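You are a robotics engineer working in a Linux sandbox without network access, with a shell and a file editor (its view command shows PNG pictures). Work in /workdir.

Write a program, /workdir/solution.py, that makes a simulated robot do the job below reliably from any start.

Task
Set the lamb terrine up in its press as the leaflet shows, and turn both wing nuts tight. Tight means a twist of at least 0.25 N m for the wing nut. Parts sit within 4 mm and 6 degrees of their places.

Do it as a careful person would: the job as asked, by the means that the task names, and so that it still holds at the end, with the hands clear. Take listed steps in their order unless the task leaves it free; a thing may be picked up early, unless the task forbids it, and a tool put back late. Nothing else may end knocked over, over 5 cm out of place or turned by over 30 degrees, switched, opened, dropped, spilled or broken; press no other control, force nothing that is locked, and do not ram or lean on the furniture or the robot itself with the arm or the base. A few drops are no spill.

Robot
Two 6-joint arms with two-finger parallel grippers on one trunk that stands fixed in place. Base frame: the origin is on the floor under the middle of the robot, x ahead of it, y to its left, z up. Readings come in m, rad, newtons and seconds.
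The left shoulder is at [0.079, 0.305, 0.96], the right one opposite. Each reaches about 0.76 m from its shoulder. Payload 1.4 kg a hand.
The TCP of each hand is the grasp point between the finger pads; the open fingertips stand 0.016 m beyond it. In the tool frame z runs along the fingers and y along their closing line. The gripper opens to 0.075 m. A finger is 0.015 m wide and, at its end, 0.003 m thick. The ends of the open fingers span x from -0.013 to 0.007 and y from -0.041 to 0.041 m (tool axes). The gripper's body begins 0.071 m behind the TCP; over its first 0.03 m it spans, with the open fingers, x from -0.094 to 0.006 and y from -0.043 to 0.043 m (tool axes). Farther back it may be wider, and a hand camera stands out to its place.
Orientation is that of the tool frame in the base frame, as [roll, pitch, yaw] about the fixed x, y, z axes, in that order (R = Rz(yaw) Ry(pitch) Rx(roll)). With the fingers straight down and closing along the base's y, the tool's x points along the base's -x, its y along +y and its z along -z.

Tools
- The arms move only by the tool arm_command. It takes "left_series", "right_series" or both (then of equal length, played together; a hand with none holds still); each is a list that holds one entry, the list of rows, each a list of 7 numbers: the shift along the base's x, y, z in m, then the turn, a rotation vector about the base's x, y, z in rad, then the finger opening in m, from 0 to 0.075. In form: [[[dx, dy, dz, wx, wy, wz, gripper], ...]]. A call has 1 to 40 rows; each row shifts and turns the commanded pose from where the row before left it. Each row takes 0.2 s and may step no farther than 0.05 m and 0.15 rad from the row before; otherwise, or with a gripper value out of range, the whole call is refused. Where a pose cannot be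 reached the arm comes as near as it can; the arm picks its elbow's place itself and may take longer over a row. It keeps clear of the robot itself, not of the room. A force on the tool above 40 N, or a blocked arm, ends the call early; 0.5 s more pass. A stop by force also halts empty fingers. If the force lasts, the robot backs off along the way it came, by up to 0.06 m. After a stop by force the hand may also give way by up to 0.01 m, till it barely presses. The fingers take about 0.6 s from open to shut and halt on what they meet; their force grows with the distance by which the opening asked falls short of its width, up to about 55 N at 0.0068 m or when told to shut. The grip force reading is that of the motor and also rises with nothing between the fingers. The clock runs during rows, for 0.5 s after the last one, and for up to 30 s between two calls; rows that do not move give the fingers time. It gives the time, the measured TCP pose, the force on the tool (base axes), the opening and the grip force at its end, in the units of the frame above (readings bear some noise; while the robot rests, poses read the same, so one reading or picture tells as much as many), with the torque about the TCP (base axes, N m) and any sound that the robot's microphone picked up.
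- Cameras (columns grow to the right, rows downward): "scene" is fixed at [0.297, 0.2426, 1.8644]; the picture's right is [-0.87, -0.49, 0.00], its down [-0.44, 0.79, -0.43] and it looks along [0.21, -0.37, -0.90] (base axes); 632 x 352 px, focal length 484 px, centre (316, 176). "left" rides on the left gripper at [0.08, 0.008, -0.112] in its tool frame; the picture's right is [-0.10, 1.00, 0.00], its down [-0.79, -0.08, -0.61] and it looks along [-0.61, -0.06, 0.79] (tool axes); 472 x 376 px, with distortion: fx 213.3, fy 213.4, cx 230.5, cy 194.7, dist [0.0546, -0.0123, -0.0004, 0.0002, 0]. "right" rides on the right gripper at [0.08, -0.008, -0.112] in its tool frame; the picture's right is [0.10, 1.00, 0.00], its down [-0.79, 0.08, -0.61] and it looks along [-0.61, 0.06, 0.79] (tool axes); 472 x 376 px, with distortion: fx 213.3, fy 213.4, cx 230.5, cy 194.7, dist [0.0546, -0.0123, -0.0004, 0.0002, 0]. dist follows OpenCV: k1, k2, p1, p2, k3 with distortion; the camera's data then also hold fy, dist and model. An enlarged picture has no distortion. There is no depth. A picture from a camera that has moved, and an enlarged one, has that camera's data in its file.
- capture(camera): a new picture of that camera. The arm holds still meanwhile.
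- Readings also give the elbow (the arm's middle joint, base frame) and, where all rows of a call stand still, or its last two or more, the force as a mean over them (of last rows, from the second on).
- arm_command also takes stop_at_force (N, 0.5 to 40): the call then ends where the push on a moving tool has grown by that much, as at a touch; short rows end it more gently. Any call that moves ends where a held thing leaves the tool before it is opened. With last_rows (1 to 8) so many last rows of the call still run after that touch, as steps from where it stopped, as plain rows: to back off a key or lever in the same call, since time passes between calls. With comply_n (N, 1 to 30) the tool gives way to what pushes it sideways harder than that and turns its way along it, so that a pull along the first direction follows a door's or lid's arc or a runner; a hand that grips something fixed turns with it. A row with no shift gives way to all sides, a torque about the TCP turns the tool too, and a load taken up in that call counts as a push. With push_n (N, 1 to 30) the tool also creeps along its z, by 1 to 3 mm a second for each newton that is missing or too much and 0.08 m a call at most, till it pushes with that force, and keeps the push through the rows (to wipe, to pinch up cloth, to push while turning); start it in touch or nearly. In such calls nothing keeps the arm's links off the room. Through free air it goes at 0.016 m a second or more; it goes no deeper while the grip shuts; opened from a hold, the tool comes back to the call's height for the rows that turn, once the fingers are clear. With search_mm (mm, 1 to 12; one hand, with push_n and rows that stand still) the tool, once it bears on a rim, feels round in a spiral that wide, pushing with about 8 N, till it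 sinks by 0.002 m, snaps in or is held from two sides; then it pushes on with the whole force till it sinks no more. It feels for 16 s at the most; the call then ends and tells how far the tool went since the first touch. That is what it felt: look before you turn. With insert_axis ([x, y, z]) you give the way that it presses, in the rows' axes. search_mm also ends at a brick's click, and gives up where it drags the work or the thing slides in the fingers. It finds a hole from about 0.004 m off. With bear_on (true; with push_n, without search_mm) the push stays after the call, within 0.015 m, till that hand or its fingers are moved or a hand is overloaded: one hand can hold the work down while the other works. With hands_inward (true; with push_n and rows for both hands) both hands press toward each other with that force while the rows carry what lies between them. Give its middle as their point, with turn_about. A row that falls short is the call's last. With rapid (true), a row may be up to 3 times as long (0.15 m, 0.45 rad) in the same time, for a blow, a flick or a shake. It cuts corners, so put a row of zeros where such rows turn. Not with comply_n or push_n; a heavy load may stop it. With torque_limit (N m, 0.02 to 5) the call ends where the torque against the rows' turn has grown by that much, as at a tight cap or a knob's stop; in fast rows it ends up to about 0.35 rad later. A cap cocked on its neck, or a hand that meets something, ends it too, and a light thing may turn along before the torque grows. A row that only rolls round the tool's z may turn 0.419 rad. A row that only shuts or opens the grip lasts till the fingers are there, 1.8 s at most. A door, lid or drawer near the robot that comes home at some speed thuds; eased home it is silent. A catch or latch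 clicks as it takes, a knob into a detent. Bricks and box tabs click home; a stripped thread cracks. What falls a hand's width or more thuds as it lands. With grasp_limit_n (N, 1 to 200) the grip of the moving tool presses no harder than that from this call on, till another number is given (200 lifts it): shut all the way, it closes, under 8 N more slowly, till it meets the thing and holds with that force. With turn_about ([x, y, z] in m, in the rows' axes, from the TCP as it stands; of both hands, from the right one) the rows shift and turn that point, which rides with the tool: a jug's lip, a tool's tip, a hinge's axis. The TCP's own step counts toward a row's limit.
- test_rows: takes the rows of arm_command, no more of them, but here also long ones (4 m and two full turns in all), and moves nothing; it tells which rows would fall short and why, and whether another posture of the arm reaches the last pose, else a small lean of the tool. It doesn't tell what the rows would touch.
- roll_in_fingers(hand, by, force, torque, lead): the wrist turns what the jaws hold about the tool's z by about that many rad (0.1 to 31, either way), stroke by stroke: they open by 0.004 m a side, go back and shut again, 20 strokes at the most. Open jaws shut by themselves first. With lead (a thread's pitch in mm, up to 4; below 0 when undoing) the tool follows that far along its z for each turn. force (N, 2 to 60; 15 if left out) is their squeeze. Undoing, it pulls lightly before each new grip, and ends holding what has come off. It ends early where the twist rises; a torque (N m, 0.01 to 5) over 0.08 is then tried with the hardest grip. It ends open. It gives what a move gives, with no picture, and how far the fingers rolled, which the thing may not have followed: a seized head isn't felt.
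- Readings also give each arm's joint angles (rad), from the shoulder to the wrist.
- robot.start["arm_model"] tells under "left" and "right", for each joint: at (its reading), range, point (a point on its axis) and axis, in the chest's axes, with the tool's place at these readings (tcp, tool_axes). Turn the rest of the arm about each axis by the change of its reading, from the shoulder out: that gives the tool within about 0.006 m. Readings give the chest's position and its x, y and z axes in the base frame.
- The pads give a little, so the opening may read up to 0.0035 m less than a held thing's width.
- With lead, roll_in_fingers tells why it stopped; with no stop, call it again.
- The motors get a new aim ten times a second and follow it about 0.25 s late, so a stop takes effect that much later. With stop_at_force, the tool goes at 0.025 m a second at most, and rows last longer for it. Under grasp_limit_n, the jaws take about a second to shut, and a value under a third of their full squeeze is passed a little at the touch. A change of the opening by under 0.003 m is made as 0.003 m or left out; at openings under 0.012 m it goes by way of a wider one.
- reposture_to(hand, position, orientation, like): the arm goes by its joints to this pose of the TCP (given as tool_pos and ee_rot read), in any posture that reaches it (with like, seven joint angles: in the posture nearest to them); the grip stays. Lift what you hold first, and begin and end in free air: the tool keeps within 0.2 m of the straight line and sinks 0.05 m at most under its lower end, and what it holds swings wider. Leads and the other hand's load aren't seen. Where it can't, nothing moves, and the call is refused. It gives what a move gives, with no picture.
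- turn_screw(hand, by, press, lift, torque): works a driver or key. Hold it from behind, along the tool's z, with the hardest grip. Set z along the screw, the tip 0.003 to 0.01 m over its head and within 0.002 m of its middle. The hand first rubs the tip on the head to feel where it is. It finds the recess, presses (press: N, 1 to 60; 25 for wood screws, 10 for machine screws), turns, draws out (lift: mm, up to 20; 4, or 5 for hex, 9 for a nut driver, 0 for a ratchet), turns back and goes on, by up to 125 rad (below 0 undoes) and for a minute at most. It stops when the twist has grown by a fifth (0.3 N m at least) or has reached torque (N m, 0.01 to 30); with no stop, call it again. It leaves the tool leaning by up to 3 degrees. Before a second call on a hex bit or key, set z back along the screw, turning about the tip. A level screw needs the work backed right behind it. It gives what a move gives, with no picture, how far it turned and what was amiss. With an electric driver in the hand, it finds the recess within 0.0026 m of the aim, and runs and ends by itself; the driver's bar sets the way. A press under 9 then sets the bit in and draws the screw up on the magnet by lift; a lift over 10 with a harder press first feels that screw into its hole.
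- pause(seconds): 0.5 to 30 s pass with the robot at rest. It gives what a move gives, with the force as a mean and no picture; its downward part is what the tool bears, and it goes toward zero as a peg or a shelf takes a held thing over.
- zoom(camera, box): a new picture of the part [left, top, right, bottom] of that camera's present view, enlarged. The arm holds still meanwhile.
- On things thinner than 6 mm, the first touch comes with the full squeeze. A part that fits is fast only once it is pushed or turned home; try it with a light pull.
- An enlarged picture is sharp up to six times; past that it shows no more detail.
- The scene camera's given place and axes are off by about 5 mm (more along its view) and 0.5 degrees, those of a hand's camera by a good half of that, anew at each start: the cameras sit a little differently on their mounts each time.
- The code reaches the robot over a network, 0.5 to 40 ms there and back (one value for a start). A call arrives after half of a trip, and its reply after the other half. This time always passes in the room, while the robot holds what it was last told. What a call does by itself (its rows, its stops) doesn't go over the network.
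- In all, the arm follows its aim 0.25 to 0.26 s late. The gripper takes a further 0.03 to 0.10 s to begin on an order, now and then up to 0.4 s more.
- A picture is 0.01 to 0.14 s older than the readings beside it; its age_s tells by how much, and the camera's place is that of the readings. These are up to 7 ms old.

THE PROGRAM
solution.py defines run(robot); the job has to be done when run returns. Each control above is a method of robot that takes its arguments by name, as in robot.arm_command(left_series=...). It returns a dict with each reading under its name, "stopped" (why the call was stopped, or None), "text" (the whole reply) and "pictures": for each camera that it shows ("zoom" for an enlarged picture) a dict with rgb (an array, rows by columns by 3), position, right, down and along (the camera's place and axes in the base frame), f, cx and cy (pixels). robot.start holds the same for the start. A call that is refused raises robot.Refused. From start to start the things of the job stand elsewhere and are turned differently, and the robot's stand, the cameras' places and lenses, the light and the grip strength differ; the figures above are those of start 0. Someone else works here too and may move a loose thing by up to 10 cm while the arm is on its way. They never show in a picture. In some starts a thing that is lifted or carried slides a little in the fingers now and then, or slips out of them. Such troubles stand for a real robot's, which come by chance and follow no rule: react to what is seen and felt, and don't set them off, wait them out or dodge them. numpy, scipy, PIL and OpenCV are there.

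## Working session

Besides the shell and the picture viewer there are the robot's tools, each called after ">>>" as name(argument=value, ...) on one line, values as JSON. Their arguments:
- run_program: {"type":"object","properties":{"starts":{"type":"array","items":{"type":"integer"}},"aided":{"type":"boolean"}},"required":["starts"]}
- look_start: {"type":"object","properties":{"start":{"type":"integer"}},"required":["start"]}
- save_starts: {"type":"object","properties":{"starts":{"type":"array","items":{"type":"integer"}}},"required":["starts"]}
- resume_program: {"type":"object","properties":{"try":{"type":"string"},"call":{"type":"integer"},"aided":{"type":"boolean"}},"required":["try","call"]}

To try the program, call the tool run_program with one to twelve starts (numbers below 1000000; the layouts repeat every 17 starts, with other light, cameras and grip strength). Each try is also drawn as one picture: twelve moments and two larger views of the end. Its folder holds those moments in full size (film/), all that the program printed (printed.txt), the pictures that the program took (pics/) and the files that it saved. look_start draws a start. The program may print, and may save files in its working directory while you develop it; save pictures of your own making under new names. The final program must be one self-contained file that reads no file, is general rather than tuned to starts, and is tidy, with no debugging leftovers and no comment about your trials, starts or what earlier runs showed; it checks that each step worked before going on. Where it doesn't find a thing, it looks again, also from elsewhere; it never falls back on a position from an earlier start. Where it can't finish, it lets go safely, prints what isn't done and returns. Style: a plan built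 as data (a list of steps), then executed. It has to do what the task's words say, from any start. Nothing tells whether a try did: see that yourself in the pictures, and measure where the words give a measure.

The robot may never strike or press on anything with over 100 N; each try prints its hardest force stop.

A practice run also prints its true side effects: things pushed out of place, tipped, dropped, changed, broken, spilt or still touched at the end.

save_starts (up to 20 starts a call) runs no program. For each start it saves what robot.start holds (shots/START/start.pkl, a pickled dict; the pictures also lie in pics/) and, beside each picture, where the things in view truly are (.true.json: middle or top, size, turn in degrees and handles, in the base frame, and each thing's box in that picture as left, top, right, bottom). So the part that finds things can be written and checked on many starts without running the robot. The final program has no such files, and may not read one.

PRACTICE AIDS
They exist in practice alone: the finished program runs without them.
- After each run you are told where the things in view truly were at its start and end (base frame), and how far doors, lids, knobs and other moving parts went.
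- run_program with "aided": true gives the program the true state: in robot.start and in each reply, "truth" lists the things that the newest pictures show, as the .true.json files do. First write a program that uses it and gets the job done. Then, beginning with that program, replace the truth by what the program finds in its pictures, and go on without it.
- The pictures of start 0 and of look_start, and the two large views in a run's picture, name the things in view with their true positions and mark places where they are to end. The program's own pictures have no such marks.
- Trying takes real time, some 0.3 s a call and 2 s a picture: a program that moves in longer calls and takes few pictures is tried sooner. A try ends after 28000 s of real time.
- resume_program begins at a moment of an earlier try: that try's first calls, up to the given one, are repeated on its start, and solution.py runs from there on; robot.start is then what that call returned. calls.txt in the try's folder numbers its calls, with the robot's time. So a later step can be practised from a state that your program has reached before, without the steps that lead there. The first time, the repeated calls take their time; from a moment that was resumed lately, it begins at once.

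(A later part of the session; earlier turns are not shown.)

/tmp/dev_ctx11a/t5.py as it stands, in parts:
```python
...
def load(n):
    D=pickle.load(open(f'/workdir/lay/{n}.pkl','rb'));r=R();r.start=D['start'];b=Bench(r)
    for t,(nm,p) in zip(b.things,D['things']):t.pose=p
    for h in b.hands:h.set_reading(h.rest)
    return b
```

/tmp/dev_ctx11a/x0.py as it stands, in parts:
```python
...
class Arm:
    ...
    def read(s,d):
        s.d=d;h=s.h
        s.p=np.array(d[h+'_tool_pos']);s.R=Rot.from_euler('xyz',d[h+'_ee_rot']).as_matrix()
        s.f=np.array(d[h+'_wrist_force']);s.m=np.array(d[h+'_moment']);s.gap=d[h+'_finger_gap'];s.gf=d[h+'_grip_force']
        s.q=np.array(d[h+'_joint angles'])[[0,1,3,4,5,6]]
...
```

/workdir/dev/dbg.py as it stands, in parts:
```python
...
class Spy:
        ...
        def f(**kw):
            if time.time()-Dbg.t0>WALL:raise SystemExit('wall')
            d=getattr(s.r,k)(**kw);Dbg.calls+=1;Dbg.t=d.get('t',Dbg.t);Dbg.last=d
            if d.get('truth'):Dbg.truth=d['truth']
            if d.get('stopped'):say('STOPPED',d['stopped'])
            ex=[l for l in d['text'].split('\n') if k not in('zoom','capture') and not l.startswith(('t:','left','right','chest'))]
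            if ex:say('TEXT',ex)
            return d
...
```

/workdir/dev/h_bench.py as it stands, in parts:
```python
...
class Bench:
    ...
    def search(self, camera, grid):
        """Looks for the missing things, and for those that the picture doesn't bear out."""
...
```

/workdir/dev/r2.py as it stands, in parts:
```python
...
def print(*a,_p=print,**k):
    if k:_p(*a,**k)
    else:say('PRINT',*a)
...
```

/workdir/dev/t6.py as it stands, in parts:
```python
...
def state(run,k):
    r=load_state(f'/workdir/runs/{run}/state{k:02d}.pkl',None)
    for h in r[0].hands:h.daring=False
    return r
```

```bash
cd /workdir/dev; cat h_bench.py; cat dbg.py; cat r2.py
```

```text
# ---------------------------------------------------------------- seeing and moving

class Trouble(Exception):
    """A step did not go as planned."""


WORK_AREA = (0.2, -0.47), (0.82, 0.42)
STOCK = ("mould board", "parts board", "base", "mould", "pan", "plate", "beam", "spring", "spring", "nut", "nut",
         "washer", "washer")
VIEWPOINTS = (0.27, 0.17, -0.3), (0.33, 0.36, -0.7), (0.33, 0.03, -0.3)
DETOURS = np.array([(x, y, z) for z in (0, 0.03, 0.07, 0.12, 0.18) for x, y in ((0, 0), (-0.1, 0), (-0.07, 0.07), (-0.07, -0.07))])
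# By about this angle friction keeps a joint from its aim.
FRICTION = 0.018
STAR = np.r_[np.eye(3), -np.eye(3)]

TABLE_TOP = blocks_shape(((0.15, -0.8, TABLE - 0.05), (1.1, 0.8, TABLE)))
PLATFORM = blocks_shape(((-0.2, -0.36, 0.5), (0.15, 0.36, 0.88)))
POSTS = blocks_shape(*[((x - 0.004, -0.004, 0.03), (x + 0.004, 0.004, POST_TOP)) for x in (POST, -POST)])
FITTINGS = add_fittings(Shape(1)).finish()
# Other people's things stand beside the boards and behind them; these blocks are in the boards' frames.
LEFT_OF_BOARDS = blocks_shape(((-0.14, 0.165, 0), (0.06, 0.5, 0.07)), ((0.06, 0.15, 0), (0.18, 0.5, 0.135)))
RIGHT_OF_BOARDS = blocks_shape(((-0.12, -0.45, 0), (0.2, -0.157, 0.036)), ((-0.1, -0.45, 0), (0.2, -0.2, 0.07)))
BEHIND_BOARDS = blocks_shape(((0.33, -0.5, 0), (0.5, 0.8, 0.25)))


def area_round(point, half):
    return point[:2] - half, point[:2] + half


def row_counts(paths, shift, angle, joint_angle):
    """How many rows each step of {hand: postures} takes, if no tool and no joint is to go farther than this in one."""
    return np.max([count for hand, path in paths.items() for count in (
        *np.linalg.norm(hand.steps(path).reshape(-1, 2, 3), axis=2).T / [[shift], [angle]],
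        np.abs(np.diff(path, axis=0)).max(1) / joint_angle)], axis=0) + 1e-6


def resampled(path, marks, times):
    return np.transpose([np.interp(times, marks, joint) for joint in path.T])


class Bench:
    """The robot at its table: its hands and cameras, the things of the job, and the ways to look and to move."""

    def __init__(self, robot):
        self.robot, self.belief = robot, Belief()
        trunk = Trunk(robot.start, self.belief)
        self.hands = [Hand(name, robot.start, trunk, self.belief) for name in ("left", "right")]
        self.scene = Camera("scene", robot.start["pictures"]["scene"], self.belief)
        kinds = make_kinds()
        self.things = [Thing(name, kinds[name], self.belief) for name in STOCK]
        self.boards, self.base = self.things[:2], self.things[2]
        self.unchecked, self.phantoms, self.finished = list(self.hands), [], set()

    def named(self, name):
        return [thing for thing in self.things if thing.name == name]

    def known(self):
        return [thing for thing in self.things if thing.pose is not None]

    def seated(self):
        return [thing for thing in self.things if thing.seat]

    def loose(self):
        """The parts that are still to go into the press."""
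        return [thing for thing in self.things[3:] if not thing.seat]

    def solids(self, without=()):
        return [(thing.shape, thing.place()) for thing in self.known() if thing not in without and not thing.hand]

    def floors(self):
        """What loose things may lie on."""
        return [(thing.shape, thing.place()) for thing in self.known()
                if thing in self.boards or thing is self.base or thing.seat and not thing.kind.small]

    def surroundings(self):
        zones = [(PLATFORM, np.eye(4))]
        for shape, board in zip((LEFT_OF_BOARDS, RIGHT_OF_BOARDS, BEHIND_BOARDS), self.boards + self.boards[1:]):
            if board.pose is not None:
                zones.append((shape, flat_pose(*board.pose[:2, 3], TABLE, 0)))
        return zones

    def obstacles(self, without=()):
        return self.solids(without) + self.surroundings() + [(TABLE_TOP, np.eye(4))]

    # ---- moving

    def send(self, series, loads=None, **options):
        """Plays {hand: postures}, a row for each unless the step is too long. Returns why it was stopped, if it was."""
        paths = {hand: np.vstack([hand.aim, hand.chain.within_limits(hand.aims(np.array(postures), loads))])
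                 for hand, postures in series.items()}
        marks = np.r_[0, np.cumsum(np.ceil(row_counts(paths, 0.047, 0.145, np.inf)))]
        aims = {hand: resampled(path, marks, np.arange(marks[-1] + 1)) for hand, path in paths.items()}
        rows = {hand: np.c_[hand.steps(path), np.full(len(path) - 1, hand.opening)] for hand, path in aims.items()}
        for first in range(0, int(marks[-1]), 40):
            reply = self.robot.arm_command(
                **{hand.name + "_series": [rows[hand][first:first + 40].tolist()] for hand in series}, **options)
            lags = [reply[hand.name + "_tool_pos"] - hand.chain.tool(aims[hand][:first + 41][-1])[:3, 3] for hand in series]
            if reply["stopped"] or np.linalg.norm(lags) > 0.03:
                break
        for hand, postures in series.items():
            hand.note(reply, postures[:-4] if len(postures) > 9 and not reply["stopped"] else ())
            hand.aim = hand.angles if reply["stopped"] else aims[hand][-1]
        return reply["stopped"]

    def follow(self, ways, speed=0.03):
        """Moves {hand: postures} through these postures, with this mean step for a row and a gentle start and end."""
        paths = {hand: np.vstack([hand.told(), way]) for hand, way in ways.items()}
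        marks = np.r_[0, np.cumsum(row_counts(paths, speed, min(0.085, 5 * speed), 0.1))]
        times = np.linspace(0, 1, int(marks[-1]) + 2)[1:]
        times = np.r_[times - np.sin(2 * np.pi * times) / (4 * np.pi), 1] * marks[-1]
        stopped = self.send({hand: resampled(path, marks, times) for hand, path in paths.items()})
        if stopped:
            raise Trouble(f"a move was stopped: {stopped}")

    def slide(self, goals, speed=0.012):
        """Moves the hands in {hand: tool} straight to their goals."""
        count = max(len(line(hand.place(), tool, 0.01)) for hand, tool in goals.items())
        starts = {hand: hand.tool_at(hand.told()) for hand in goals}
        self.follow({hand: hand.exact(np.array([nudged(start, difference(goals[hand], start) * share)
                                                for share in np.arange(1, count + 1) / count]))
                     for hand, start in starts.items()}, speed)

    def settle(self, goals, tolerance=0.6 * MM, tries=4):
        """Trims the aims until the hands in {hand: tool} are at their goals."""
        for _ in range(tries):
            if all(np.linalg.norm(difference(tool, hand.place()) * [1, 1, 0.6, 0.06, 0.06, 0.06]) < tolerance
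                   for hand, tool in goals.items()):
                break
            for hand, tool in goals.items():
                hand.trim = np.clip(hand.aim + 0.8 * (hand.exact(tool) - hand.angles) - hand.aims(hand.exact(tool))
                                    + hand.trim, -0.07, 0.07)
            self.follow({hand: [hand.exact(tool)] for hand, tool in goals.items()}, 0.01)

    def bear(self, hands, load):
        """Lets hands that stand still bear this load (kg), or press down if it is below zero."""
        for hand in hands:
            hand.load = load
            hand.trim = np.zeros(6)
        self.follow({hand: [hand.angles] for hand in hands}, 0.008)

    def set_fingers(self, openings):
        for hand, opening in openings.items():
            hand.opening = opening
        self.send({hand: [hand.told()] * 2 for hand in openings})

    def room(self, hand, tools, obstacles, within):
        """How far the hand and what it holds stay from the obstacles at these poses."""
        gap = clearance(gripper_shape(round(max(hand.gap, hand.opening) / MM)), tools, obstacles, within)
        if hand.held:
            gap = np.minimum(gap, clearance(hand.held.shape, tools @ hand.held.pose, obstacles, within))
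        return gap

    def travel(self, hand, tool, margin=0.025):
        """Moves the tool to a pose by the shortest way that keeps clear of everything."""
        other = self.other(hand)
        obstacles = self.obstacles() + [(gripper_shape(75), other.place()), (other.arm_shape(), np.eye(4))]
        ends = np.array([hand.angles, hand.exact(tool)])
        end_tools = hand.tool_at(ends)
        end_room = self.room(hand, end_tools, obstacles, margin)

        def lack(way):
            """The share of the wanted room that is missing on a way, squared."""
            tools = hand.tool_at(way)
            away = np.linalg.norm(tools[:, None, :3, 3] - end_tools[:, :3, 3], axis=2)
            wanted = np.minimum((end_room - 0.002 + 0.1 * away).min(1), margin)
            return np.max(np.maximum(0, wanted - self.room(hand, tools, obstacles, margin)) / np.maximum(wanted, 0.002)) ** 2

        firsts, lasts = ([hand.detour(end, offset) for offset in DETOURS] for end in ends)
        bounds = np.add.outer(*[[lack(way) + 0.2 * np.linalg.norm(offset) for way, offset in zip(ways, DETOURS)]
                                for ways in (firsts, lasts)])
        best, least = None, 1.0 if hand.daring else 0.7
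        for a, b in sorted(np.ndindex(bounds.shape), key=bounds.__getitem__)[:120]:
            if bounds[a, b] < least:
                middle = np.linspace(firsts[a][-1], lasts[b][-1], int(np.abs(lasts[b][-1] - firsts[a][-1]).max() / 0.03) + 2)
                price = bounds[a, b] + lack(middle)
                if price < least:
                    best, least = np.vstack([firsts[a], middle, lasts[b][::-1]]), price - 0.01
        if best is None:
            raise Trouble("there is no clear way for the hand")
        hand.trim = np.zeros(6)
        for slack in (1, 3, 3, 4, 4):
            self.follow({hand: best})
            if not self.recover_aim(hand, slack * FRICTION):
                return
            best = best[min(np.linalg.norm(best - hand.angles, axis=1).argmin() + 2, len(best) - 1):]
        raise Trouble("the arm doesn't get to where it is sent")

    def recover_aim(self, hand, slack):
        """What an arm is told drifts from the sum of its rows, and a call may end early without a word.

        In free air this shows as a lag. If that is over the slack, the aim is given anew. Returns whether it was."""
        aim = hand.aims(hand.angles)
        if np.abs(hand.aim - aim).max() < slack:
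            return False
        hand.aim = hand.chain.within_limits(aim[None])[0]
        tool = hand.chain.tool(hand.aim)
        with contextlib.suppress(self.robot.Refused):
            hand.note(self.robot.reposture_to(hand=hand.name, position=tool[:3, 3].tolist(), like=list(hand.joints),
                                              orientation=Rotation.from_matrix(tool[:3, :3]).as_euler("xyz").tolist()))
        return True

    def other(self, hand):
        return self.hands[hand is self.hands[0]]

    def retire(self, hand):
        if np.linalg.norm(difference(hand.rest, hand.read)[:3]) > 0.08:
            self.travel(hand, hand.rest)

    def bring(self, hand, tool, opening):
        """Brings an empty hand to a pose with this opening, and the other one out of its way."""
        self.retire(self.other(hand))
        if opening < hand.opening:
            self.set_fingers({hand: opening})
        self.travel(hand, tool)
        if opening > hand.opening:
            self.set_fingers({hand: opening})

    # ---- looking

    def picture(self, camera, box=None):
        reply = self.robot.zoom(camera=camera.name, box=box) if box else self.robot.capture(camera=camera.name)
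        picture = reply["pictures"]["zoom" if box else camera.name]
        if camera.hand:
            camera.hand.set_reading(camera_pose(picture) @ inverse(camera.mount))
        return picture

    def observe(self, view, camera, wanted=()):
        """Takes in what a view shows of all known things. Returns the support of those that should show."""
        back, shown = inverse(camera.place()), [thing for thing in wanted if thing not in self.things]
        for thing in self.known():
            points = apply(back @ thing.place(), thing.shape.skin)
            if view.inside(view.project(points[points[:, 2] > 0.02]), -10).any():
                shown.append(thing)
        covers = []
        for hand in self.hands:
            own = hand is camera.hand
            if not own or not any(isinstance(thing, Fingers) for thing in wanted):
                covers.append((gripper_shape(round(hand.gap / MM), not own), back @ hand.place(), MM if own else 0.008))
            if not own:
                covers.append((hand.arm_shape(), back, 0.01))
        supports = self.belief.observe(view, camera, shown, covers, wanted)
        for thing, support in supports.items():
            if camera.hand and support >= FOUND:
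                thing.merit = 1.0
        return supports

    def enlarge(self, camera, points, margin):
        box = camera.box((points[:, None] + margin * STAR).reshape(-1, 3))
        return View(*pinhole(self.picture(camera, box)), camera.cast)

    def look(self, camera, thing, focus=None):
        """Enlarges the thing, or these points. Returns the thing's support."""
        points = apply(thing.place(), thing.shape.hull) if focus is None else focus
        view = self.enlarge(camera, points, 0.006 + 2.5 * self.belief.doubt(thing, camera))
        return self.observe(view, camera, [thing]).get(thing, 0.0)

    def panorama(self, camera, grid):
        """A sharp view of the work area, put together from enlarged pictures."""
        wide = self.picture(camera)
        camera.cast = View(*pinhole(wide)).white()
        cell = np.array(wide["rgb"].shape[1::-1]) // grid
        points = np.stack(np.meshgrid(*np.linspace(*WORK_AREA, 30).T, [TABLE, TABLE + 0.07]), -1).reshape(-1, 3)
        cells = [corner for corner in np.unique(camera.pixels(points) // cell, axis=0) if 0 <= min(corner) <= max(corner) < grid]
        tiles = [self.picture(camera, [int(edge) for edge in np.r_[corner * cell, (corner + 1) * cell]]) for corner in cells]
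        return View(*mosaic(wide, tiles, grid), camera.cast)

    def lay(self, thing):
        """Takes in that a loose thing rests on what is under it, and level if it can, unless it hangs well above that."""
        place, shape = thing.place(), thing.shape
        floors = [] if thing in self.boards else [floor for floor in self.floors() if floor[0] is not shape]
        axis = place[:3, 2] * np.sign(place[2, 2] + 1e-9)
        level = lowered(shape, nudged(place, np.r_[ORIGIN, turn_vector(align(axis, UP))], thing.centre()), floors)
        if apply(lowered(shape, place, floors), shape.middle)[2] < thing.centre()[2] - 0.02:
            return
        rows = self.belief.rows(thing, np.eye(6))
        if axis[2] > np.cos((20 if thing.kind.small else 8) * DEG) and steadiness(shape, level, floors) > 1.5 * MM:
            misses = np.r_[apply(level, shape.middle) - thing.centre(), difference(level, place)[3:]]
            self.belief.tie(rows[2:5], misses[2:5], spread_of(0.3, 0.02 / shape.size)[2:5])
        elif thing.kind.small:
            heading = unit(axis * [1, 1, 0])
            if thing.kind.round and abs(axis[2]) < 0.3 and np.ptp(ground(floors, thing.centre() + 0.016 * np.outer([1, -1], heading))) < MM:
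                self.belief.tie((np.cross(UP, heading) @ rows[3:])[None], axis[2:], [DEG])
            drops = [lowered(shape, shifted(place, 0.003 * way), floors)[2, 3] - place[2, 3] for way in STAR[[0, 1, 3, 4]]]
            if np.ptp(drops) < 1.5 * MM or not min(drops) < 0 < max(drops):
                self.belief.tie(rows[2:3], np.array([min(drops, key=abs)]), [0.7 * MM])

    def seek(self, thing, view, camera, area, least=FOUND):
        """Searches a view for a thing. If it shows with at least this support, the thing is taken to be there."""
        board = thing in self.boards
        twins = [other.place() for other in (self.boards if board else self.named(thing.name))
                 if other is not thing and other.pose is not None]
        twins += [place for name, place in self.phantoms if name == thing.name and not camera.hand]
        floors = [] if board else [floor for floor in self.floors() if floor[0] is not thing.shape]
        place, support = find(thing.kind, view, camera.place(), area, floors, self.solids([thing]), twins,
                              self.belief.random, np.arange(-4, 5) * 0.05 if board else None)
        if support >= least:
            thing.merit = support
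            thing.set(place, spread_of(2, 8) if thing.kind.small else spread_of(2, 1.5), camera)
            # A camera tells little about distance: the thing may lie anywhere along its ray.
            self.belief.loosen(self.belief.rows(thing, np.eye(6))[:3].T @ unit(thing.centre() - camera.place()[:3, 3])[:, None] * 0.006)
            self.lay(thing)
        return support >= least

    def seek_boards(self, view, camera):
        """The boards look alike; the mould board is the left one."""
        if all([board.pose is not None or self.seek(board, view, camera, WORK_AREA) for board in self.boards]):
            middles = [board.centre() for board in self.boards]
            if middles[0][1] < middles[1][1]:
                self.boards[0].pose = self.boards[1].pose = None
                for board, middle in zip(self.boards, middles[::-1]):
                    self.seek(board, view, camera, area_round(middle, 0.05), SEEN)

    def search(self, camera, grid):
        """Looks for the missing things, and for those that the picture doesn't bear out."""
        view = self.panorama(camera, grid)
        supports = self.observe(view, camera)
        if any(board.pose is None for board in self.boards):
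            self.seek_boards(view, camera)
        # The table ends a little in front of the boards.
        fronts = [board.centre()[0] - 0.155 for board in self.boards if board.pose is not None]
        area = (min(fronts, default=WORK_AREA[0][0]), WORK_AREA[0][1]), WORK_AREA[1]
        for thing in self.things[2:]:
            support = supports.get(thing, thing.merit)
            if thing.pose is None:
                self.seek(thing, view, camera, area)
            elif (support < FOUND or thing.merit < SURE) and not (thing.seat or thing is self.base and self.seated()):
                if not self.seek(thing, view, camera, area, max(FOUND, support + 0.08)) and support < SUPPORTED:
                    thing.pose = None
        self.observe(view, camera)

    def calibrate(self, hand):
        """Finds how the hand's camera sits, from its own fingers and from the things that are known."""
        for opening in (0.03, WIDE_OPEN):
            self.set_fingers({hand: opening})
            fingers = Fingers(hand)
            self.look(hand.camera, fingers, apply(hand.place(), fingers.shape.point))

    def survey(self):
        """Looks over the table, from more and more places, until every thing is found."""
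        for hand in self.hands:
            self.retire(hand)
        self.search(self.scene, 4)
        for (x, y, yaw), hand in itertools.product(VIEWPOINTS, self.hands):
            if len(self.known()) < len(self.things) or hand in self.unchecked:
                self.travel(hand, pose((x, hand.side * y, 1.0), turn(UP * hand.side * yaw) @ hand.chain.down))
                wide = View(*pinhole(self.picture(hand.camera)))
                self.observe(wide, hand.camera)
                if hand in self.unchecked:
                    hand.camera.cast = wide.white()
                    self.calibrate(hand)
                    self.unchecked.remove(hand)
                self.search(hand.camera, 3)
                self.retire(hand)
        missing = [thing.name for thing in self.things if thing.pose is None]
        if missing:
            raise Trouble("not found: " + ", ".join(missing))


# development only: logging wrapped round the real code
import pickle,time,traceback,sys
np.set_printoptions(precision=2,suppress=True,linewidth=200)
TN={'press base':'base','drip pan':'pan','terrine mould':'mould','pressing plate':'plate','press beam':'beam','mould board':'mould board','press parts board':'parts board','press spring':'spring','thick washer':'washer','wing nut':'nut'}
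class Dbg: n=0;t=0;calls=0;truth=None;log=open('log.txt','w',buffering=1);bench=None;t0=time.time();moves=[]
def say(*a):print('%4d %5.0f %5.0f'%(Dbg.calls,Dbg.t,time.time()-Dbg.t0),*a,file=Dbg.log)
class Spy:
    def __init__(s,r):s.r=r;s.start=r.start;s.Refused=r.Refused
    def __getattr__(s,k):
        def f(**kw):
            if time.time()-Dbg.t0>WALL:raise SystemExit('wall')
            d=getattr(s.r,k)(**kw);Dbg.calls+=1;Dbg.t=d.get('t',Dbg.t);Dbg.last=d
            if d.get('truth'):Dbg.truth=d['truth']
            if d.get('stopped'):say('STOPPED',d['stopped'])
            ex=[l for l in d['text'].split('\n') if k not in('zoom','capture') and not l.startswith(('t:','left','right','chest'))]
            if ex:say('TEXT',ex)
            return d
        return f
def versus(t):
    tr=[x for x in Dbg.truth or [] if TN.get(x['name'])==getattr(t,'name',0)]
    if not tr:return ''
    x=min(tr,key=lambda x:np.linalg.norm(x['centre']-t.centre()));return '(%.0f %.0f %.0f|%.0f/%d)'%(*((t.centre()-x['centre'])*1e3),tilt_of(t.place())/DEG,x['tilt'])
_fit=fit_edges
def fit_edges(view,*a):
    out=_fit(view,*a);Dbg.fit=(view,out[2],np.linalg.norm(out[0]));return out
_obs=Bench.observe
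def observe(self,view,camera,wanted=()):
    Dbg.fit=None;Dbg.bench=self;sup=_obs(self,view,camera,wanted);Dbg.n+=1
    say('  see',Dbg.n,camera.name,'f%.0f'%view.f,'z%.1f'%(Dbg.fit[2] if Dbg.fit else -1),' '.join('%s%s %.2f%s'%('*'*(t in wanted),getattr(t,'name','fingers')[:7].replace(' ','_'),s,versus(t) if t in wanted else '') for t,s in sup.items()))
    if Dbg.fit and view.width<1000:
        back=inverse(camera.place());pickle.dump(dict(png=cv2.imencode('.png',view.rgb)[1],f=view.f,centre=view.centre,cast=view.cast,tool=camera.hand and back@camera.hand.place(),gap=camera.hand and camera.hand.gap,things=[(t.name,back@t.place(),sup.get(t),t in wanted,versus(t)) for t in self.known()]),open('look%03d.pkl'%Dbg.n,'wb'))
    k=1 if view.width>1000 else 2;im=cv2.resize(view.rgb[...,::-1],None,fx=k,fy=k,interpolation=cv2.INTER_CUBIC)
    for c in (Dbg.fit[1] if Dbg.fit else []):
        for u in (c.pixels+.5)*k-.5:
            if abs(u).max()<1e4:cv2.circle(im,(int(u[0]*16),int(u[1]*16)),20,(255,0,255),-1,cv2.LINE_AA,4)
    cv2.putText(im,'%d %s'%(Dbg.n,camera.name),(8,40),0,1.4,(0,255,255),3);cv2.imwrite('see%03d.jpg'%Dbg.n,im);return sup
Bench.observe=observe
_send=Bench.send
def send(self,series,*a,**kw):
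    r=_send(self,series,*a,**kw)
    for h,p in series.items():Dbg.moves.append(dict(n=Dbg.calls,h=h.name,aim=h.aim,goal=p[-1],q=h.angles,load=h.load,tau=h.torques(h.angles)[1],gap=h.gap,m=Dbg.last[h.name+'_moment'],f=Dbg.last[h.name+'_wrist_force'],rows=len(p)))
    return r
Bench.send=send
def dump(b,name):
    pickle.dump(dict(things=[(t.name,t.pose) for t in b.things],errors=[h.errors for h in b.hands],start={k:v for k,v in b.robot.start.items()},moves=Dbg.moves),open(name,'wb'))
import io
class _P(pickle.Pickler):
    def persistent_id(s,o):
        if isinstance(o,type) and globals().get(o.__name__) is o and o.__module__==Bench.__module__:return ('c',o.__name__)
        if isinstance(o,Spy):return ('r',0)
        if callable(o) and getattr(o,'__name__','') in('run_down','tighten'):return ('c',o.__name__)
        for t in Dbg.bench.things:
            if o is t.kind:return ('k',t.name)
            if o is t.shape:return ('s',t.name)
def save_state(b,step,extra=None):
    Dbg.bench=b;f=open('state%02d.pkl'%step,'wb');_P(f).dump((b,step,Dbg.calls,Dbg.n,extra));f.close();say('STATE',step,'call',Dbg.calls)
    pickle.dump(Dbg.moves,open('moves.pkl','wb'))
def load_state(path,spy):
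    kinds=make_kinds()
    class U(pickle.Unpickler):
        def persistent_load(s,p):return {'c':lambda:globals()[p[1]],'r':lambda:spy,'k':lambda:kinds[p[1]],'s':lambda:kinds[p[1]].shape}[p[0]]()
    b,step,Dbg.calls,Dbg.n,extra=U(open(path,'rb')).load();Dbg.bench=b;return b,step,extra
def brief(a):
    if isinstance(a,Thing):return a.name
    if isinstance(a,Hand):return a.name
    if isinstance(a,np.ndarray) and a.shape==(4,4):return '[%.0f %.0f %.0f t%.0f y%.0f]'%(*a[:3,3]*1e3,tilt_of(a)/DEG,yaw_of(a)/DEG)
    if isinstance(a,(int,str)):return str(a)
    if isinstance(a,float):return '%.4g'%a
    return ''
def traced(name):
    f=globals()[name]
    def g(*a,**k):
        say(name,*filter(None,map(brief,a)));r=f(*a,**k)
        if name=='route':say('   ->',r[0].name,'lean %.0f'%np.degrees(np.arccos(-r[2][2,2])),'w%.0f'%(r[1].width*1e3),brief(r[2]),'to',brief(r[3].place))
        if name=='choose_site' and r:say('   -> site',brief(r[0]),[(t.name,brief(p)) for t,p in r[1]])
        return r
    globals()[name]=g
for _n in 'free put_aside choose_site route inspect take set_down let_go carry_base insert park start_nut turn_nut'.split():traced(_n)
_misfit=misfit
def misfit(b,t,side):
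    r=_misfit(b,t,side);say('  misfit',t.name,'%.1f'%(r*1e3));return r
_off=Approach.offsets
def offsets(self):
    r=_off(self);Dbg.trace.append(r);return r
def _tr(name):
    f=getattr(Approach,name)
    def g(self,*a):
        Dbg.trace=[];r=f(self,*a);T=Dbg.trace;k=max(1,len(T)//10);say('  '+name,r if name!='touch' else self.error*1e3,len(T),' '.join('%.1f(%.0f,%.0f)'%(h*1e3,*s[:2]*1e3) for h,s in T[:-1:k]+T[-1:]));return r
    setattr(Approach,name,g)
Dbg.trace=[];Approach.offsets=offsets
for _n in('feel_in','slide_down','touch','draw_in'):_tr(_n)
_rub=Approach.rub
def rub(self,l,c):
    n=len(Dbg.trace);r=_rub(self,l,c);T=Dbg.trace[n::2];say('  rub',r,len(T),'%.1f(from %.1f)'%(l*1e3,Dbg.trace[max(n-2,0)][0]*1e3),' '.join('%.1f(%.0f,%.0f)'%(h*1e3,*s[:2]*1e3) for h,s in T+Dbg.trace[-1:]));return r
Approach.rub=rub
_cr=crossing
def crossing(t,*s):
    r=_cr(t,*s);say('  crossing',[np.round(x[2],2) for x in s],'rays %.0f'%np.degrees(np.arccos(s[0][1]@s[1][1])),None if r is None else r[:3,2]);return r
_ra=Bench.recover_aim
def recover_aim(b,h,s):
    lag=h.aim-h.aims(h.angles);q=h.angles;n=Dbg.calls;r=_ra(b,h,s)
    if r:say('RESYNC',h.name,(lag*1e3).round(),'moved',((h.angles-q)*1e3).round(),'' if Dbg.calls>n else 'REFUSED')
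    return r
Bench.recover_aim=recover_aim
_settle=Bench.settle
def settle(self,goals,*a,**k):
    e=lambda:' '.join('%.1f %.1f %.1f a%.1f'%(*-difference(t,h.place())[:3]*1e3,np.linalg.norm(difference(t,h.place())[3:])/DEG) for h,t in goals.items())
    e0=e();n=Dbg.calls;_settle(self,goals,*a,**k);say('  settle',e0,'> %dx >'%(Dbg.calls-n),e())
Bench.settle=settle
_wind=wind
def wind(b,hand,place,hold,angle,step,**k):
    y0=hand.place();r=_wind(b,hand,place,hold,angle,step,**k);e=difference(hand.place(),screwed(place,angle)@hold)
    say('  wind %.0f'%(angle/DEG),'off %.1f %.1f %.1f yaw %.1f'%(*e[:3]*1e3,e[5]/DEG),'M',np.array(Dbg.last[hand.name+'_moment']),'F',np.round(Dbg.last[hand.name+'_wrist_force']),'lag7 %.3f'%(hand.aim-hand.angles)[5],'gap %.1f'%(hand.gap*1e3),'h %.1f'%(height_of(min(b.named('nut'),key=lambda n:np.linalg.norm(n.centre()-place[:3,3])))*1e3));return r
_bear=Bench.bear
def bear(self,hands,load):
    z=[h.place()[2,3] for h in hands];_bear(self,hands,load);say('  bear',load,'dz',np.array([h.place()[2,3] for h in hands])*1e3-np.array(z)*1e3)
Bench.bear=bear
_sf=Bench.set_fingers
def set_fingers(self,o):
    _sf(self,o)
    if 0 in o.values():say('  shut',[round(h.gap*1e3,1) for h in o])
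Bench.set_fingers=set_fingers
RESUME=None;ATTEMPTS=5;WALL=5400
_attempt=attempt
def attempt(b,step,afresh):
    save_state(b,Dbg.k,PLAN.index(step));Dbg.k+=1;say('STEP',step.what,afresh);return _attempt(b,step,afresh)
def print(*a,_p=print,**k):
    if k:_p(*a,**k)
    else:say('PRINT',*a)
_run=run;Dbg.k=0
def run(robot):
    spy=Spy(robot)
    try:
        if RESUME:
            b,Dbg.k,n=load_state(RESUME,spy)
            for step in PLAN[n:]:
                if not any(attempt(b,step,c+(AFRESH and step is PLAN[n])) for c in range(ATTEMPTS)):break
        else:_run(spy)
        say('DONE' if tighten in Dbg.bench.finished else 'NOT DONE',[(x['name'][-6:],[round(c*1e3) for c in x['centre']]) for x in Dbg.truth or [] if x['name'] in TN])
        if PROBE and tighten in Dbg.bench.finished:probe(Dbg.bench)
    except BaseException as e:
        say('END',traceback.format_exc()[-700:] if not isinstance(e,(Trouble,SystemExit)) else repr(e))
    save_state(Dbg.bench,99,None)
AFRESH=False;PROBE=False
def probe(b):
    global wind
    old=wind;say('DONE',[(x['name'][-6:],[round(c*1e3) for c in x['centre']]) for x in Dbg.truth or [] if x['name'] in TN])
    def slow(b,hand,place,hold,angle,step,**k):
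        if not k:return old(b,hand,place,hold,angle,step)
        out='';y0=hand.angles[5];start=hand.tool_at(hand.told());c=place[:3,3]
        for a in np.arange(0,.2,.015):
            b.send({hand:(hand.exact((turned(-place[:3,2]*a,c)@start)[None]),0)})
            x=min([x for x in Dbg.truth if x['name']=='wing nut'],key=lambda x:np.linalg.norm(x['centre']-c))
            out+=' %.2f/%.0f/%s'%(Dbg.last[hand.name+'_moment'][2],(hand.angles[5]-y0)*1e3,x.get('yaw'))
            if abs(Dbg.last[hand.name+'_moment'][2])>.75:break
        say('PROBE',out);return True
    wind=slow
    for nut in b.named('nut'):turn_nut(b,nut,1)
    for h in b.hands:b.retire(h)
```

```bash
cd /workdir/dev; cat lib.py; cat t6.py; ls ../runs/027_start67/pics | head -40; cat ../runs/027_start67/calls.txt; cat ../runs/027_start67/pics/$(ls ../runs/027_start67/pics | grep json | tail -1); sed -n 1,161p b_shape.py
```

```text
import glob,pickle,time,sys,os
for f in sorted(glob.glob('/workdir/dev/[a-m]_*.py')):exec(compile(open(f).read(),f,'exec'))
np.set_printoptions(precision=3,suppress=True,linewidth=190)
TN={'press base':'base','drip pan':'pan','terrine mould':'mould','pressing plate':'plate','press beam':'beam','mould board':'mould board','press parts board':'parts board','press spring':'spring','thick washer':'washer','wing nut':'nut'}
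def draw(v,cs,k=1,im=None,col=(0,0,255)):
    if im is None:im=cv2.resize(v.rgb[...,::-1],None,fx=k,fy=k,interpolation=cv2.INTER_CUBIC)
    for c in cs:
        for u in (c.pixels+.5)*k-.5:cv2.circle(im,(int(u[0]*16),int(u[1]*16)),12,col,-1,cv2.LINE_AA,4)
    return im
def sheet(ims,cols,w,h,out='/tmp/v.png'):
    M=np.zeros((-(-len(ims)//cols)*h,cols*w,3),np.uint8)
    for k,i in enumerate(ims):
        s=min(w/i.shape[1],h/i.shape[0]);i=cv2.resize(i,(int(i.shape[1]*s),int(i.shape[0]*s)),interpolation=cv2.INTER_AREA);M[k//cols*h:k//cols*h+i.shape[0],k%cols*w:k%cols*w+i.shape[1]]=i
    cv2.imwrite(out,M)
# helpers for offline work with saved states
import os
_src=open('/workdir/dev/lib.py').read();exec(_src)
_d=open('/workdir/dev/dbg.py').read();import io,traceback
class Spy:pass
exec(_d[_d.index('def load_state'):_d.index('def brief')])
class Dbg:pass
def state(run,k):
    r=load_state(f'/workdir/runs/{run}/state{k:02d}.pkl',None)
    for h in r[0].hands:h.daring=False
    return r
000_left.json
000_left.png
000_right.json
000_right.png
000_scene.json
000_scene.png
006_scene.json
006_scene.png
007_zoom.json
007_zoom.png
008_zoom.json
008_zoom.png
009_zoom.json
009_zoom.png
010_zoom.json
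010_zoom.png
011_zoom.json
011_zoom.png
012_zoom.json
012_zoom.png
013_zoom.json
013_zoom.png
014_zoom.json
014_zoom.png
015_zoom.json
015_zoom.png
016_zoom.json
016_zoom.png
1 2.0 s arm_command
2 2.9 s arm_command
3 7.1 s arm_command
4 11.9 s arm_command
5 11.9 s capture
6 12.0 s zoom
7 12.0 s zoom
8 12.1 s zoom
9 12.1 s zoom
10 12.1 s zoom
11 12.2 s zoom
12 12.2 s zoom
13 12.2 s zoom
14 12.2 s zoom
15 12.3 s zoom
{"position": [0.3431, 0.432, 1.8287], "right": [-0.962, -0.2729, 0.0], "down": [-0.2523, 0.8895, -0.381], "along": [0.104, -0.3665, -0.9246], "f": 1738.4, "cx": 0.0, "cy": -352.0, "age_s": 0.022}
# ---------------------------------------------------------------- shapes

CREASE, OUTLINE, INNER, LIMB = range(4)


class Shape:
    """A rigid thing in its own frame: sampled edges for the cameras, convex solids for cover and clearance."""

    def __init__(self, spacing):
        self.spacing = spacing
        self.rows, self.solids = [], []

    def sample(self, point, tangent, face_a, face_b, radius, kind, weight):
        self.rows.append(np.r_[point, unit(tangent), unit(face_a), unit(face_b), radius, kind, weight])

    def line(self, a, b, face_a, face_b, radius=0.0, kind=CREASE, weight=1.0, spacing=None):
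        """A straight edge between two faces; a and b lie on the axis of its rounding."""
        a, b = np.asarray(a, float), np.asarray(b, float)
        count = max(1, round(np.linalg.norm(b - a) / (spacing or self.spacing) + 0.013))
        for share in (np.arange(count) + 0.5) / count:
            self.sample(a + share * (b - a), b - a, face_a, face_b, radius, kind, weight)

    def ring(self, centre, radius, facing, side=1, fillet=0.0, kind=CREASE, weight=1.0, count=24):
        """A circular edge between a face that looks up or down and a wall that looks out or in."""
        for angle in np.arange(count) * 2 * np.pi / count:
            out = np.array([np.cos(angle), np.sin(angle), 0.0])
            point = centre + out * (radius - side * fillet) - UP * facing * fillet
            wall = out * side if side else UP * facing
            self.sample(point, np.cross(UP, out), UP * facing, wall, fillet, kind, weight)

    def frame(self, centre, length, width, corner, facing, side=1, fillet=0.0, kind=CREASE, weight=1.0):
        """The same for a rectangle with rounded corners."""
        half = np.array([length / 2, width / 2, 0.0])
        centre = np.asarray(centre, float) - UP * facing * fillet
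        for out in (X_AXIS, Y_AXIS, -X_AXIS, -Y_AXIS):
            along = np.cross(UP, out)
            middle = centre + out * (abs(out @ half) - side * fillet)
            reach = along * (abs(along @ half) - corner)
            wall = out * side if side else UP * facing
            self.line(middle - reach, middle + reach, UP * facing, wall, fillet, kind, weight)

    def rod(self, centre, radius, low, high, weight=1.0, spacing=None):
        """The two sides of an upright cylinder."""
        for sign in (1, -1):
            self.line(centre + UP * low, centre + UP * high, UP, UP, sign * radius, LIMB, weight, spacing)

    def box(self, centre, length, width, low, high, corner=0.0, fillet=0.0, foot=1.0, solid=True):
        centre = np.asarray(centre, float)
        self.frame(centre + UP * high, length, width, corner, 1, 1, fillet)
        if foot:
            self.frame(centre + UP * low, length, width, corner, -1, 1, fillet, weight=foot)
        for sx in (1, -1):
            for sy in (1, -1):
                axis = centre + [sx * (length / 2 - corner), sy * (width / 2 - corner), 0]
                self.line(axis + UP * (low + fillet), axis + UP * (high - fillet), X_AXIS * sx, Y_AXIS * sy,
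                          corner, OUTLINE)
        if solid:
            self.block(centre, length, width, low, high)

    def block(self, centre, length, width, low, high):
        self.solid([np.add(centre, [x * length / 2, y * width / 2, z])
                    for x in (1, -1) for y in (1, -1) for z in (low, high)])

    def drum(self, centre, radius, low, high):
        self.solid([np.add(centre, [radius * np.cos(a), radius * np.sin(a), z])
                    for a in np.arange(10) * np.pi / 5 for z in (low, high)])

    def walls(self, length, width, thickness, low, high):
        for sign in (1, -1):
            self.block([0, sign * (width - thickness) / 2, 0], length, thickness, low, high)
            self.block([sign * (length - thickness) / 2, 0, 0], thickness, width, low, high)

    def solid(self, corners):
        corners = np.array(corners, float)
        self.solids.append((corners, np.unique(ConvexHull(corners).equations.round(7), axis=0)))

    def finish(self, grain=0.008):
        rows = np.array(self.rows).reshape(-1, 15)
        self.point, self.tangent, self.face_a, self.face_b = (rows[:, k:k + 3] for k in (0, 3, 6, 9))
        self.radius, self.kind, self.weight = rows[:, 12:].T
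        self.corners = np.vstack([corners for corners, _ in self.solids])
        self.low, self.high = self.corners.min(0), self.corners.max(0)
        self.middle = (self.low + self.high) / 2
        self.size = np.linalg.norm(self.high - self.low)
        skin = [self.corners]
        for corners, _ in self.solids:
            faces = ConvexHull(corners).simplices
            for a, b in corners[np.unique(np.sort(np.r_[faces[:, :2], faces[:, 1:], faces[:, ::2]]), axis=0)]:
                skin.append(np.linspace(a, b, int(np.linalg.norm(b - a) / grain) + 2))
        skin = np.vstack(skin)
        first = np.unique(np.floor(skin / grain), axis=0, return_index=True)[1]
        self.skin = skin[np.union1d(first, np.arange(len(self.corners)))]
        self.hull = self.corners[ConvexHull(self.corners).vertices]
        return self

    def edges(self, eye):
        """Indices and places of the edge samples that face an eye, and which of them are outlines."""
        ray = eye - self.point
        across = unit(np.cross(self.tangent, ray))
        bisector = unit(self.face_a + self.face_b)
        outward = across * np.sign(np.sum(across * bisector, 1) + 1e-9)[:, None]
        a, b = (np.sum(face * ray, 1) > 0 for face in (self.face_a, self.face_b))
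        outline = (a != b) | (self.kind == LIMB)
        offset = np.where((self.kind == LIMB)[:, None], across, np.where(outline[:, None], outward, bisector))
        shown = np.select([self.kind == CREASE, self.kind == OUTLINE, self.kind == INNER], [a | b, a != b, a & b], True)
        shown &= np.abs(np.sum(unit(ray) * self.tangent, 1)) < 0.97
        points, index = self.point + offset * self.radius[:, None], np.flatnonzero(shown)
        index = index[~self.covers(points[index], eye, -0.4 * (MM + self.radius * (self.kind != LIMB))[index])]
        return index, points[index], outline[index]

    def covers(self, points, eye, grow):
        """Which of the points this shape hides from the eye."""
        hidden = np.zeros(len(points), bool)
        ray = eye - points
        for _, planes in self.solids:
            start = points @ planes[:, :3].T + planes[:, 3] - np.reshape(grow, (-1, 1))
            slope = ray @ planes[:, :3].T
            crossing = -start / np.where(np.abs(slope) < 1e-12, 1e-12, slope)
            enter = np.where(slope < 0, crossing, 0).max(1)
            leave = np.where(slope >= 0, crossing, 1).min(1)
            hidden |= np.maximum(enter, 0) < np.minimum(leave, 1)
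        return hidden

    def distance(self, points, within):
        """A lower bound of each point's distance from the shape, up to a limit; below zero inside it."""
        out = np.full(points.shape[:-1], within)
        near = ((points > self.low - within) & (points < self.high + within)).all(-1)
        if near.any():
            points = points[near]
            out[near] = np.min([(points @ planes[:, :3].T + planes[:, 3]).max(-1) for _, planes in self.solids], axis=0)
        return np.minimum(out, within)

    def top(self, place, points):
        """The height of the placed shape's top over each of the points; zero beside it."""
        out = np.zeros(len(points))
        for corners, planes in self.solids:
            corners = apply(place, corners)
            near = np.flatnonzero(((points[:, :2] > corners.min(0)[:2]) & (points[:, :2] < corners.max(0)[:2])).all(1))
            normals = planes[:, :3] @ place[:3, :3].T
            slope = np.where(np.abs(normals[:, 2]) < 1e-9, 1e-9, normals[:, 2])
            crossing = -((points[near] * [1, 1, 0] - place[:3, 3]) @ normals.T + planes[:, 3]) / slope
            upper, lower = crossing[:, slope > 0].min(1), crossing[:, slope < 0].max(1)
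            out[near] = np.maximum(out[near], np.where(upper > lower, upper, 0))
        return out


def clearance(shape, places, others, within=0.02):
    """For each place of a shape, its distance from the nearest of the other placed shapes, up to a limit."""
    out = np.full(len(places), within)
    for other, other_place in others:
        relative = inverse(other_place) @ places
        hull = apply(relative, shape.hull)
        near = np.flatnonzero(((hull.max(1) > other.low - within) & (hull.min(1) < other.high + within)).all(1))
        if len(near):
            gap = other.distance(apply(relative[near], shape.skin), within).min(1)
            gap = np.minimum(gap, shape.distance(apply(inverse(relative[near]), other.skin), within).min(1))
            out[near] = np.minimum(out[near], gap)
    return out
```

```bash
cd /workdir/dev; export OMP_NUM_THREADS=1 OPENBLAS_NUM_THREADS=1; cat > t11.py <<'E'
exec(open('t6.py').read())
import json,resource,tracemalloc
from PIL import Image
run=sys.argv[1]
def rss():return resource.getrusage(resource.RUSAGE_SELF).ru_maxrss//1024
print('imports',rss())
b=state(run,0)[0];print('state',rss())
fs=sorted(glob.glob(f'/workdir/runs/{run}/pics/*.json'))[3:]
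def pic(f):
    d=json.load(open(f));d['rgb']=np.array(Image.open(f[:-5]+'.png').convert('RGB'));return d
it=iter(fs)
b.picture=lambda camera,box=None:pic(next(it))
_f=find
def find(kind,*a,**k):
    t=time.time();tracemalloc.reset_peak();r=_f(kind,*a,**k);print('find',[n for n in b.things if n.kind is kind][0].name,'%.2f'%r[1],'%.1fs'%(time.time()-t),rss(),tracemalloc.get_traced_memory()[1]>>20);return r
tracemalloc.start()
b.search(b.scene,4)
print(rss(),tracemalloc.get_traced_memory()[1]>>20)
E
python t11.py 027_start67
```

```text
imports 85
state 212
find mould board 0.91 1.5s 302 176
find parts board 0.88 1.7s 302 152
find base 0.69 1.4s 302 139
find mould 0.88 0.5s 302 110
find pan 0.81 2.5s 302 130
find plate 0.92 1.9s 302 129
find beam 0.79 8.3s 302 130
find spring 0.79 1.2s 306 201
find spring 0.74 1.1s 306 201
find nut 0.78 1.4s 306 203
find nut 0.75 1.5s 306 203
find washer 0.93 1.3s 491 323
find washer 0.93 1.1s 491 323
629 512
```

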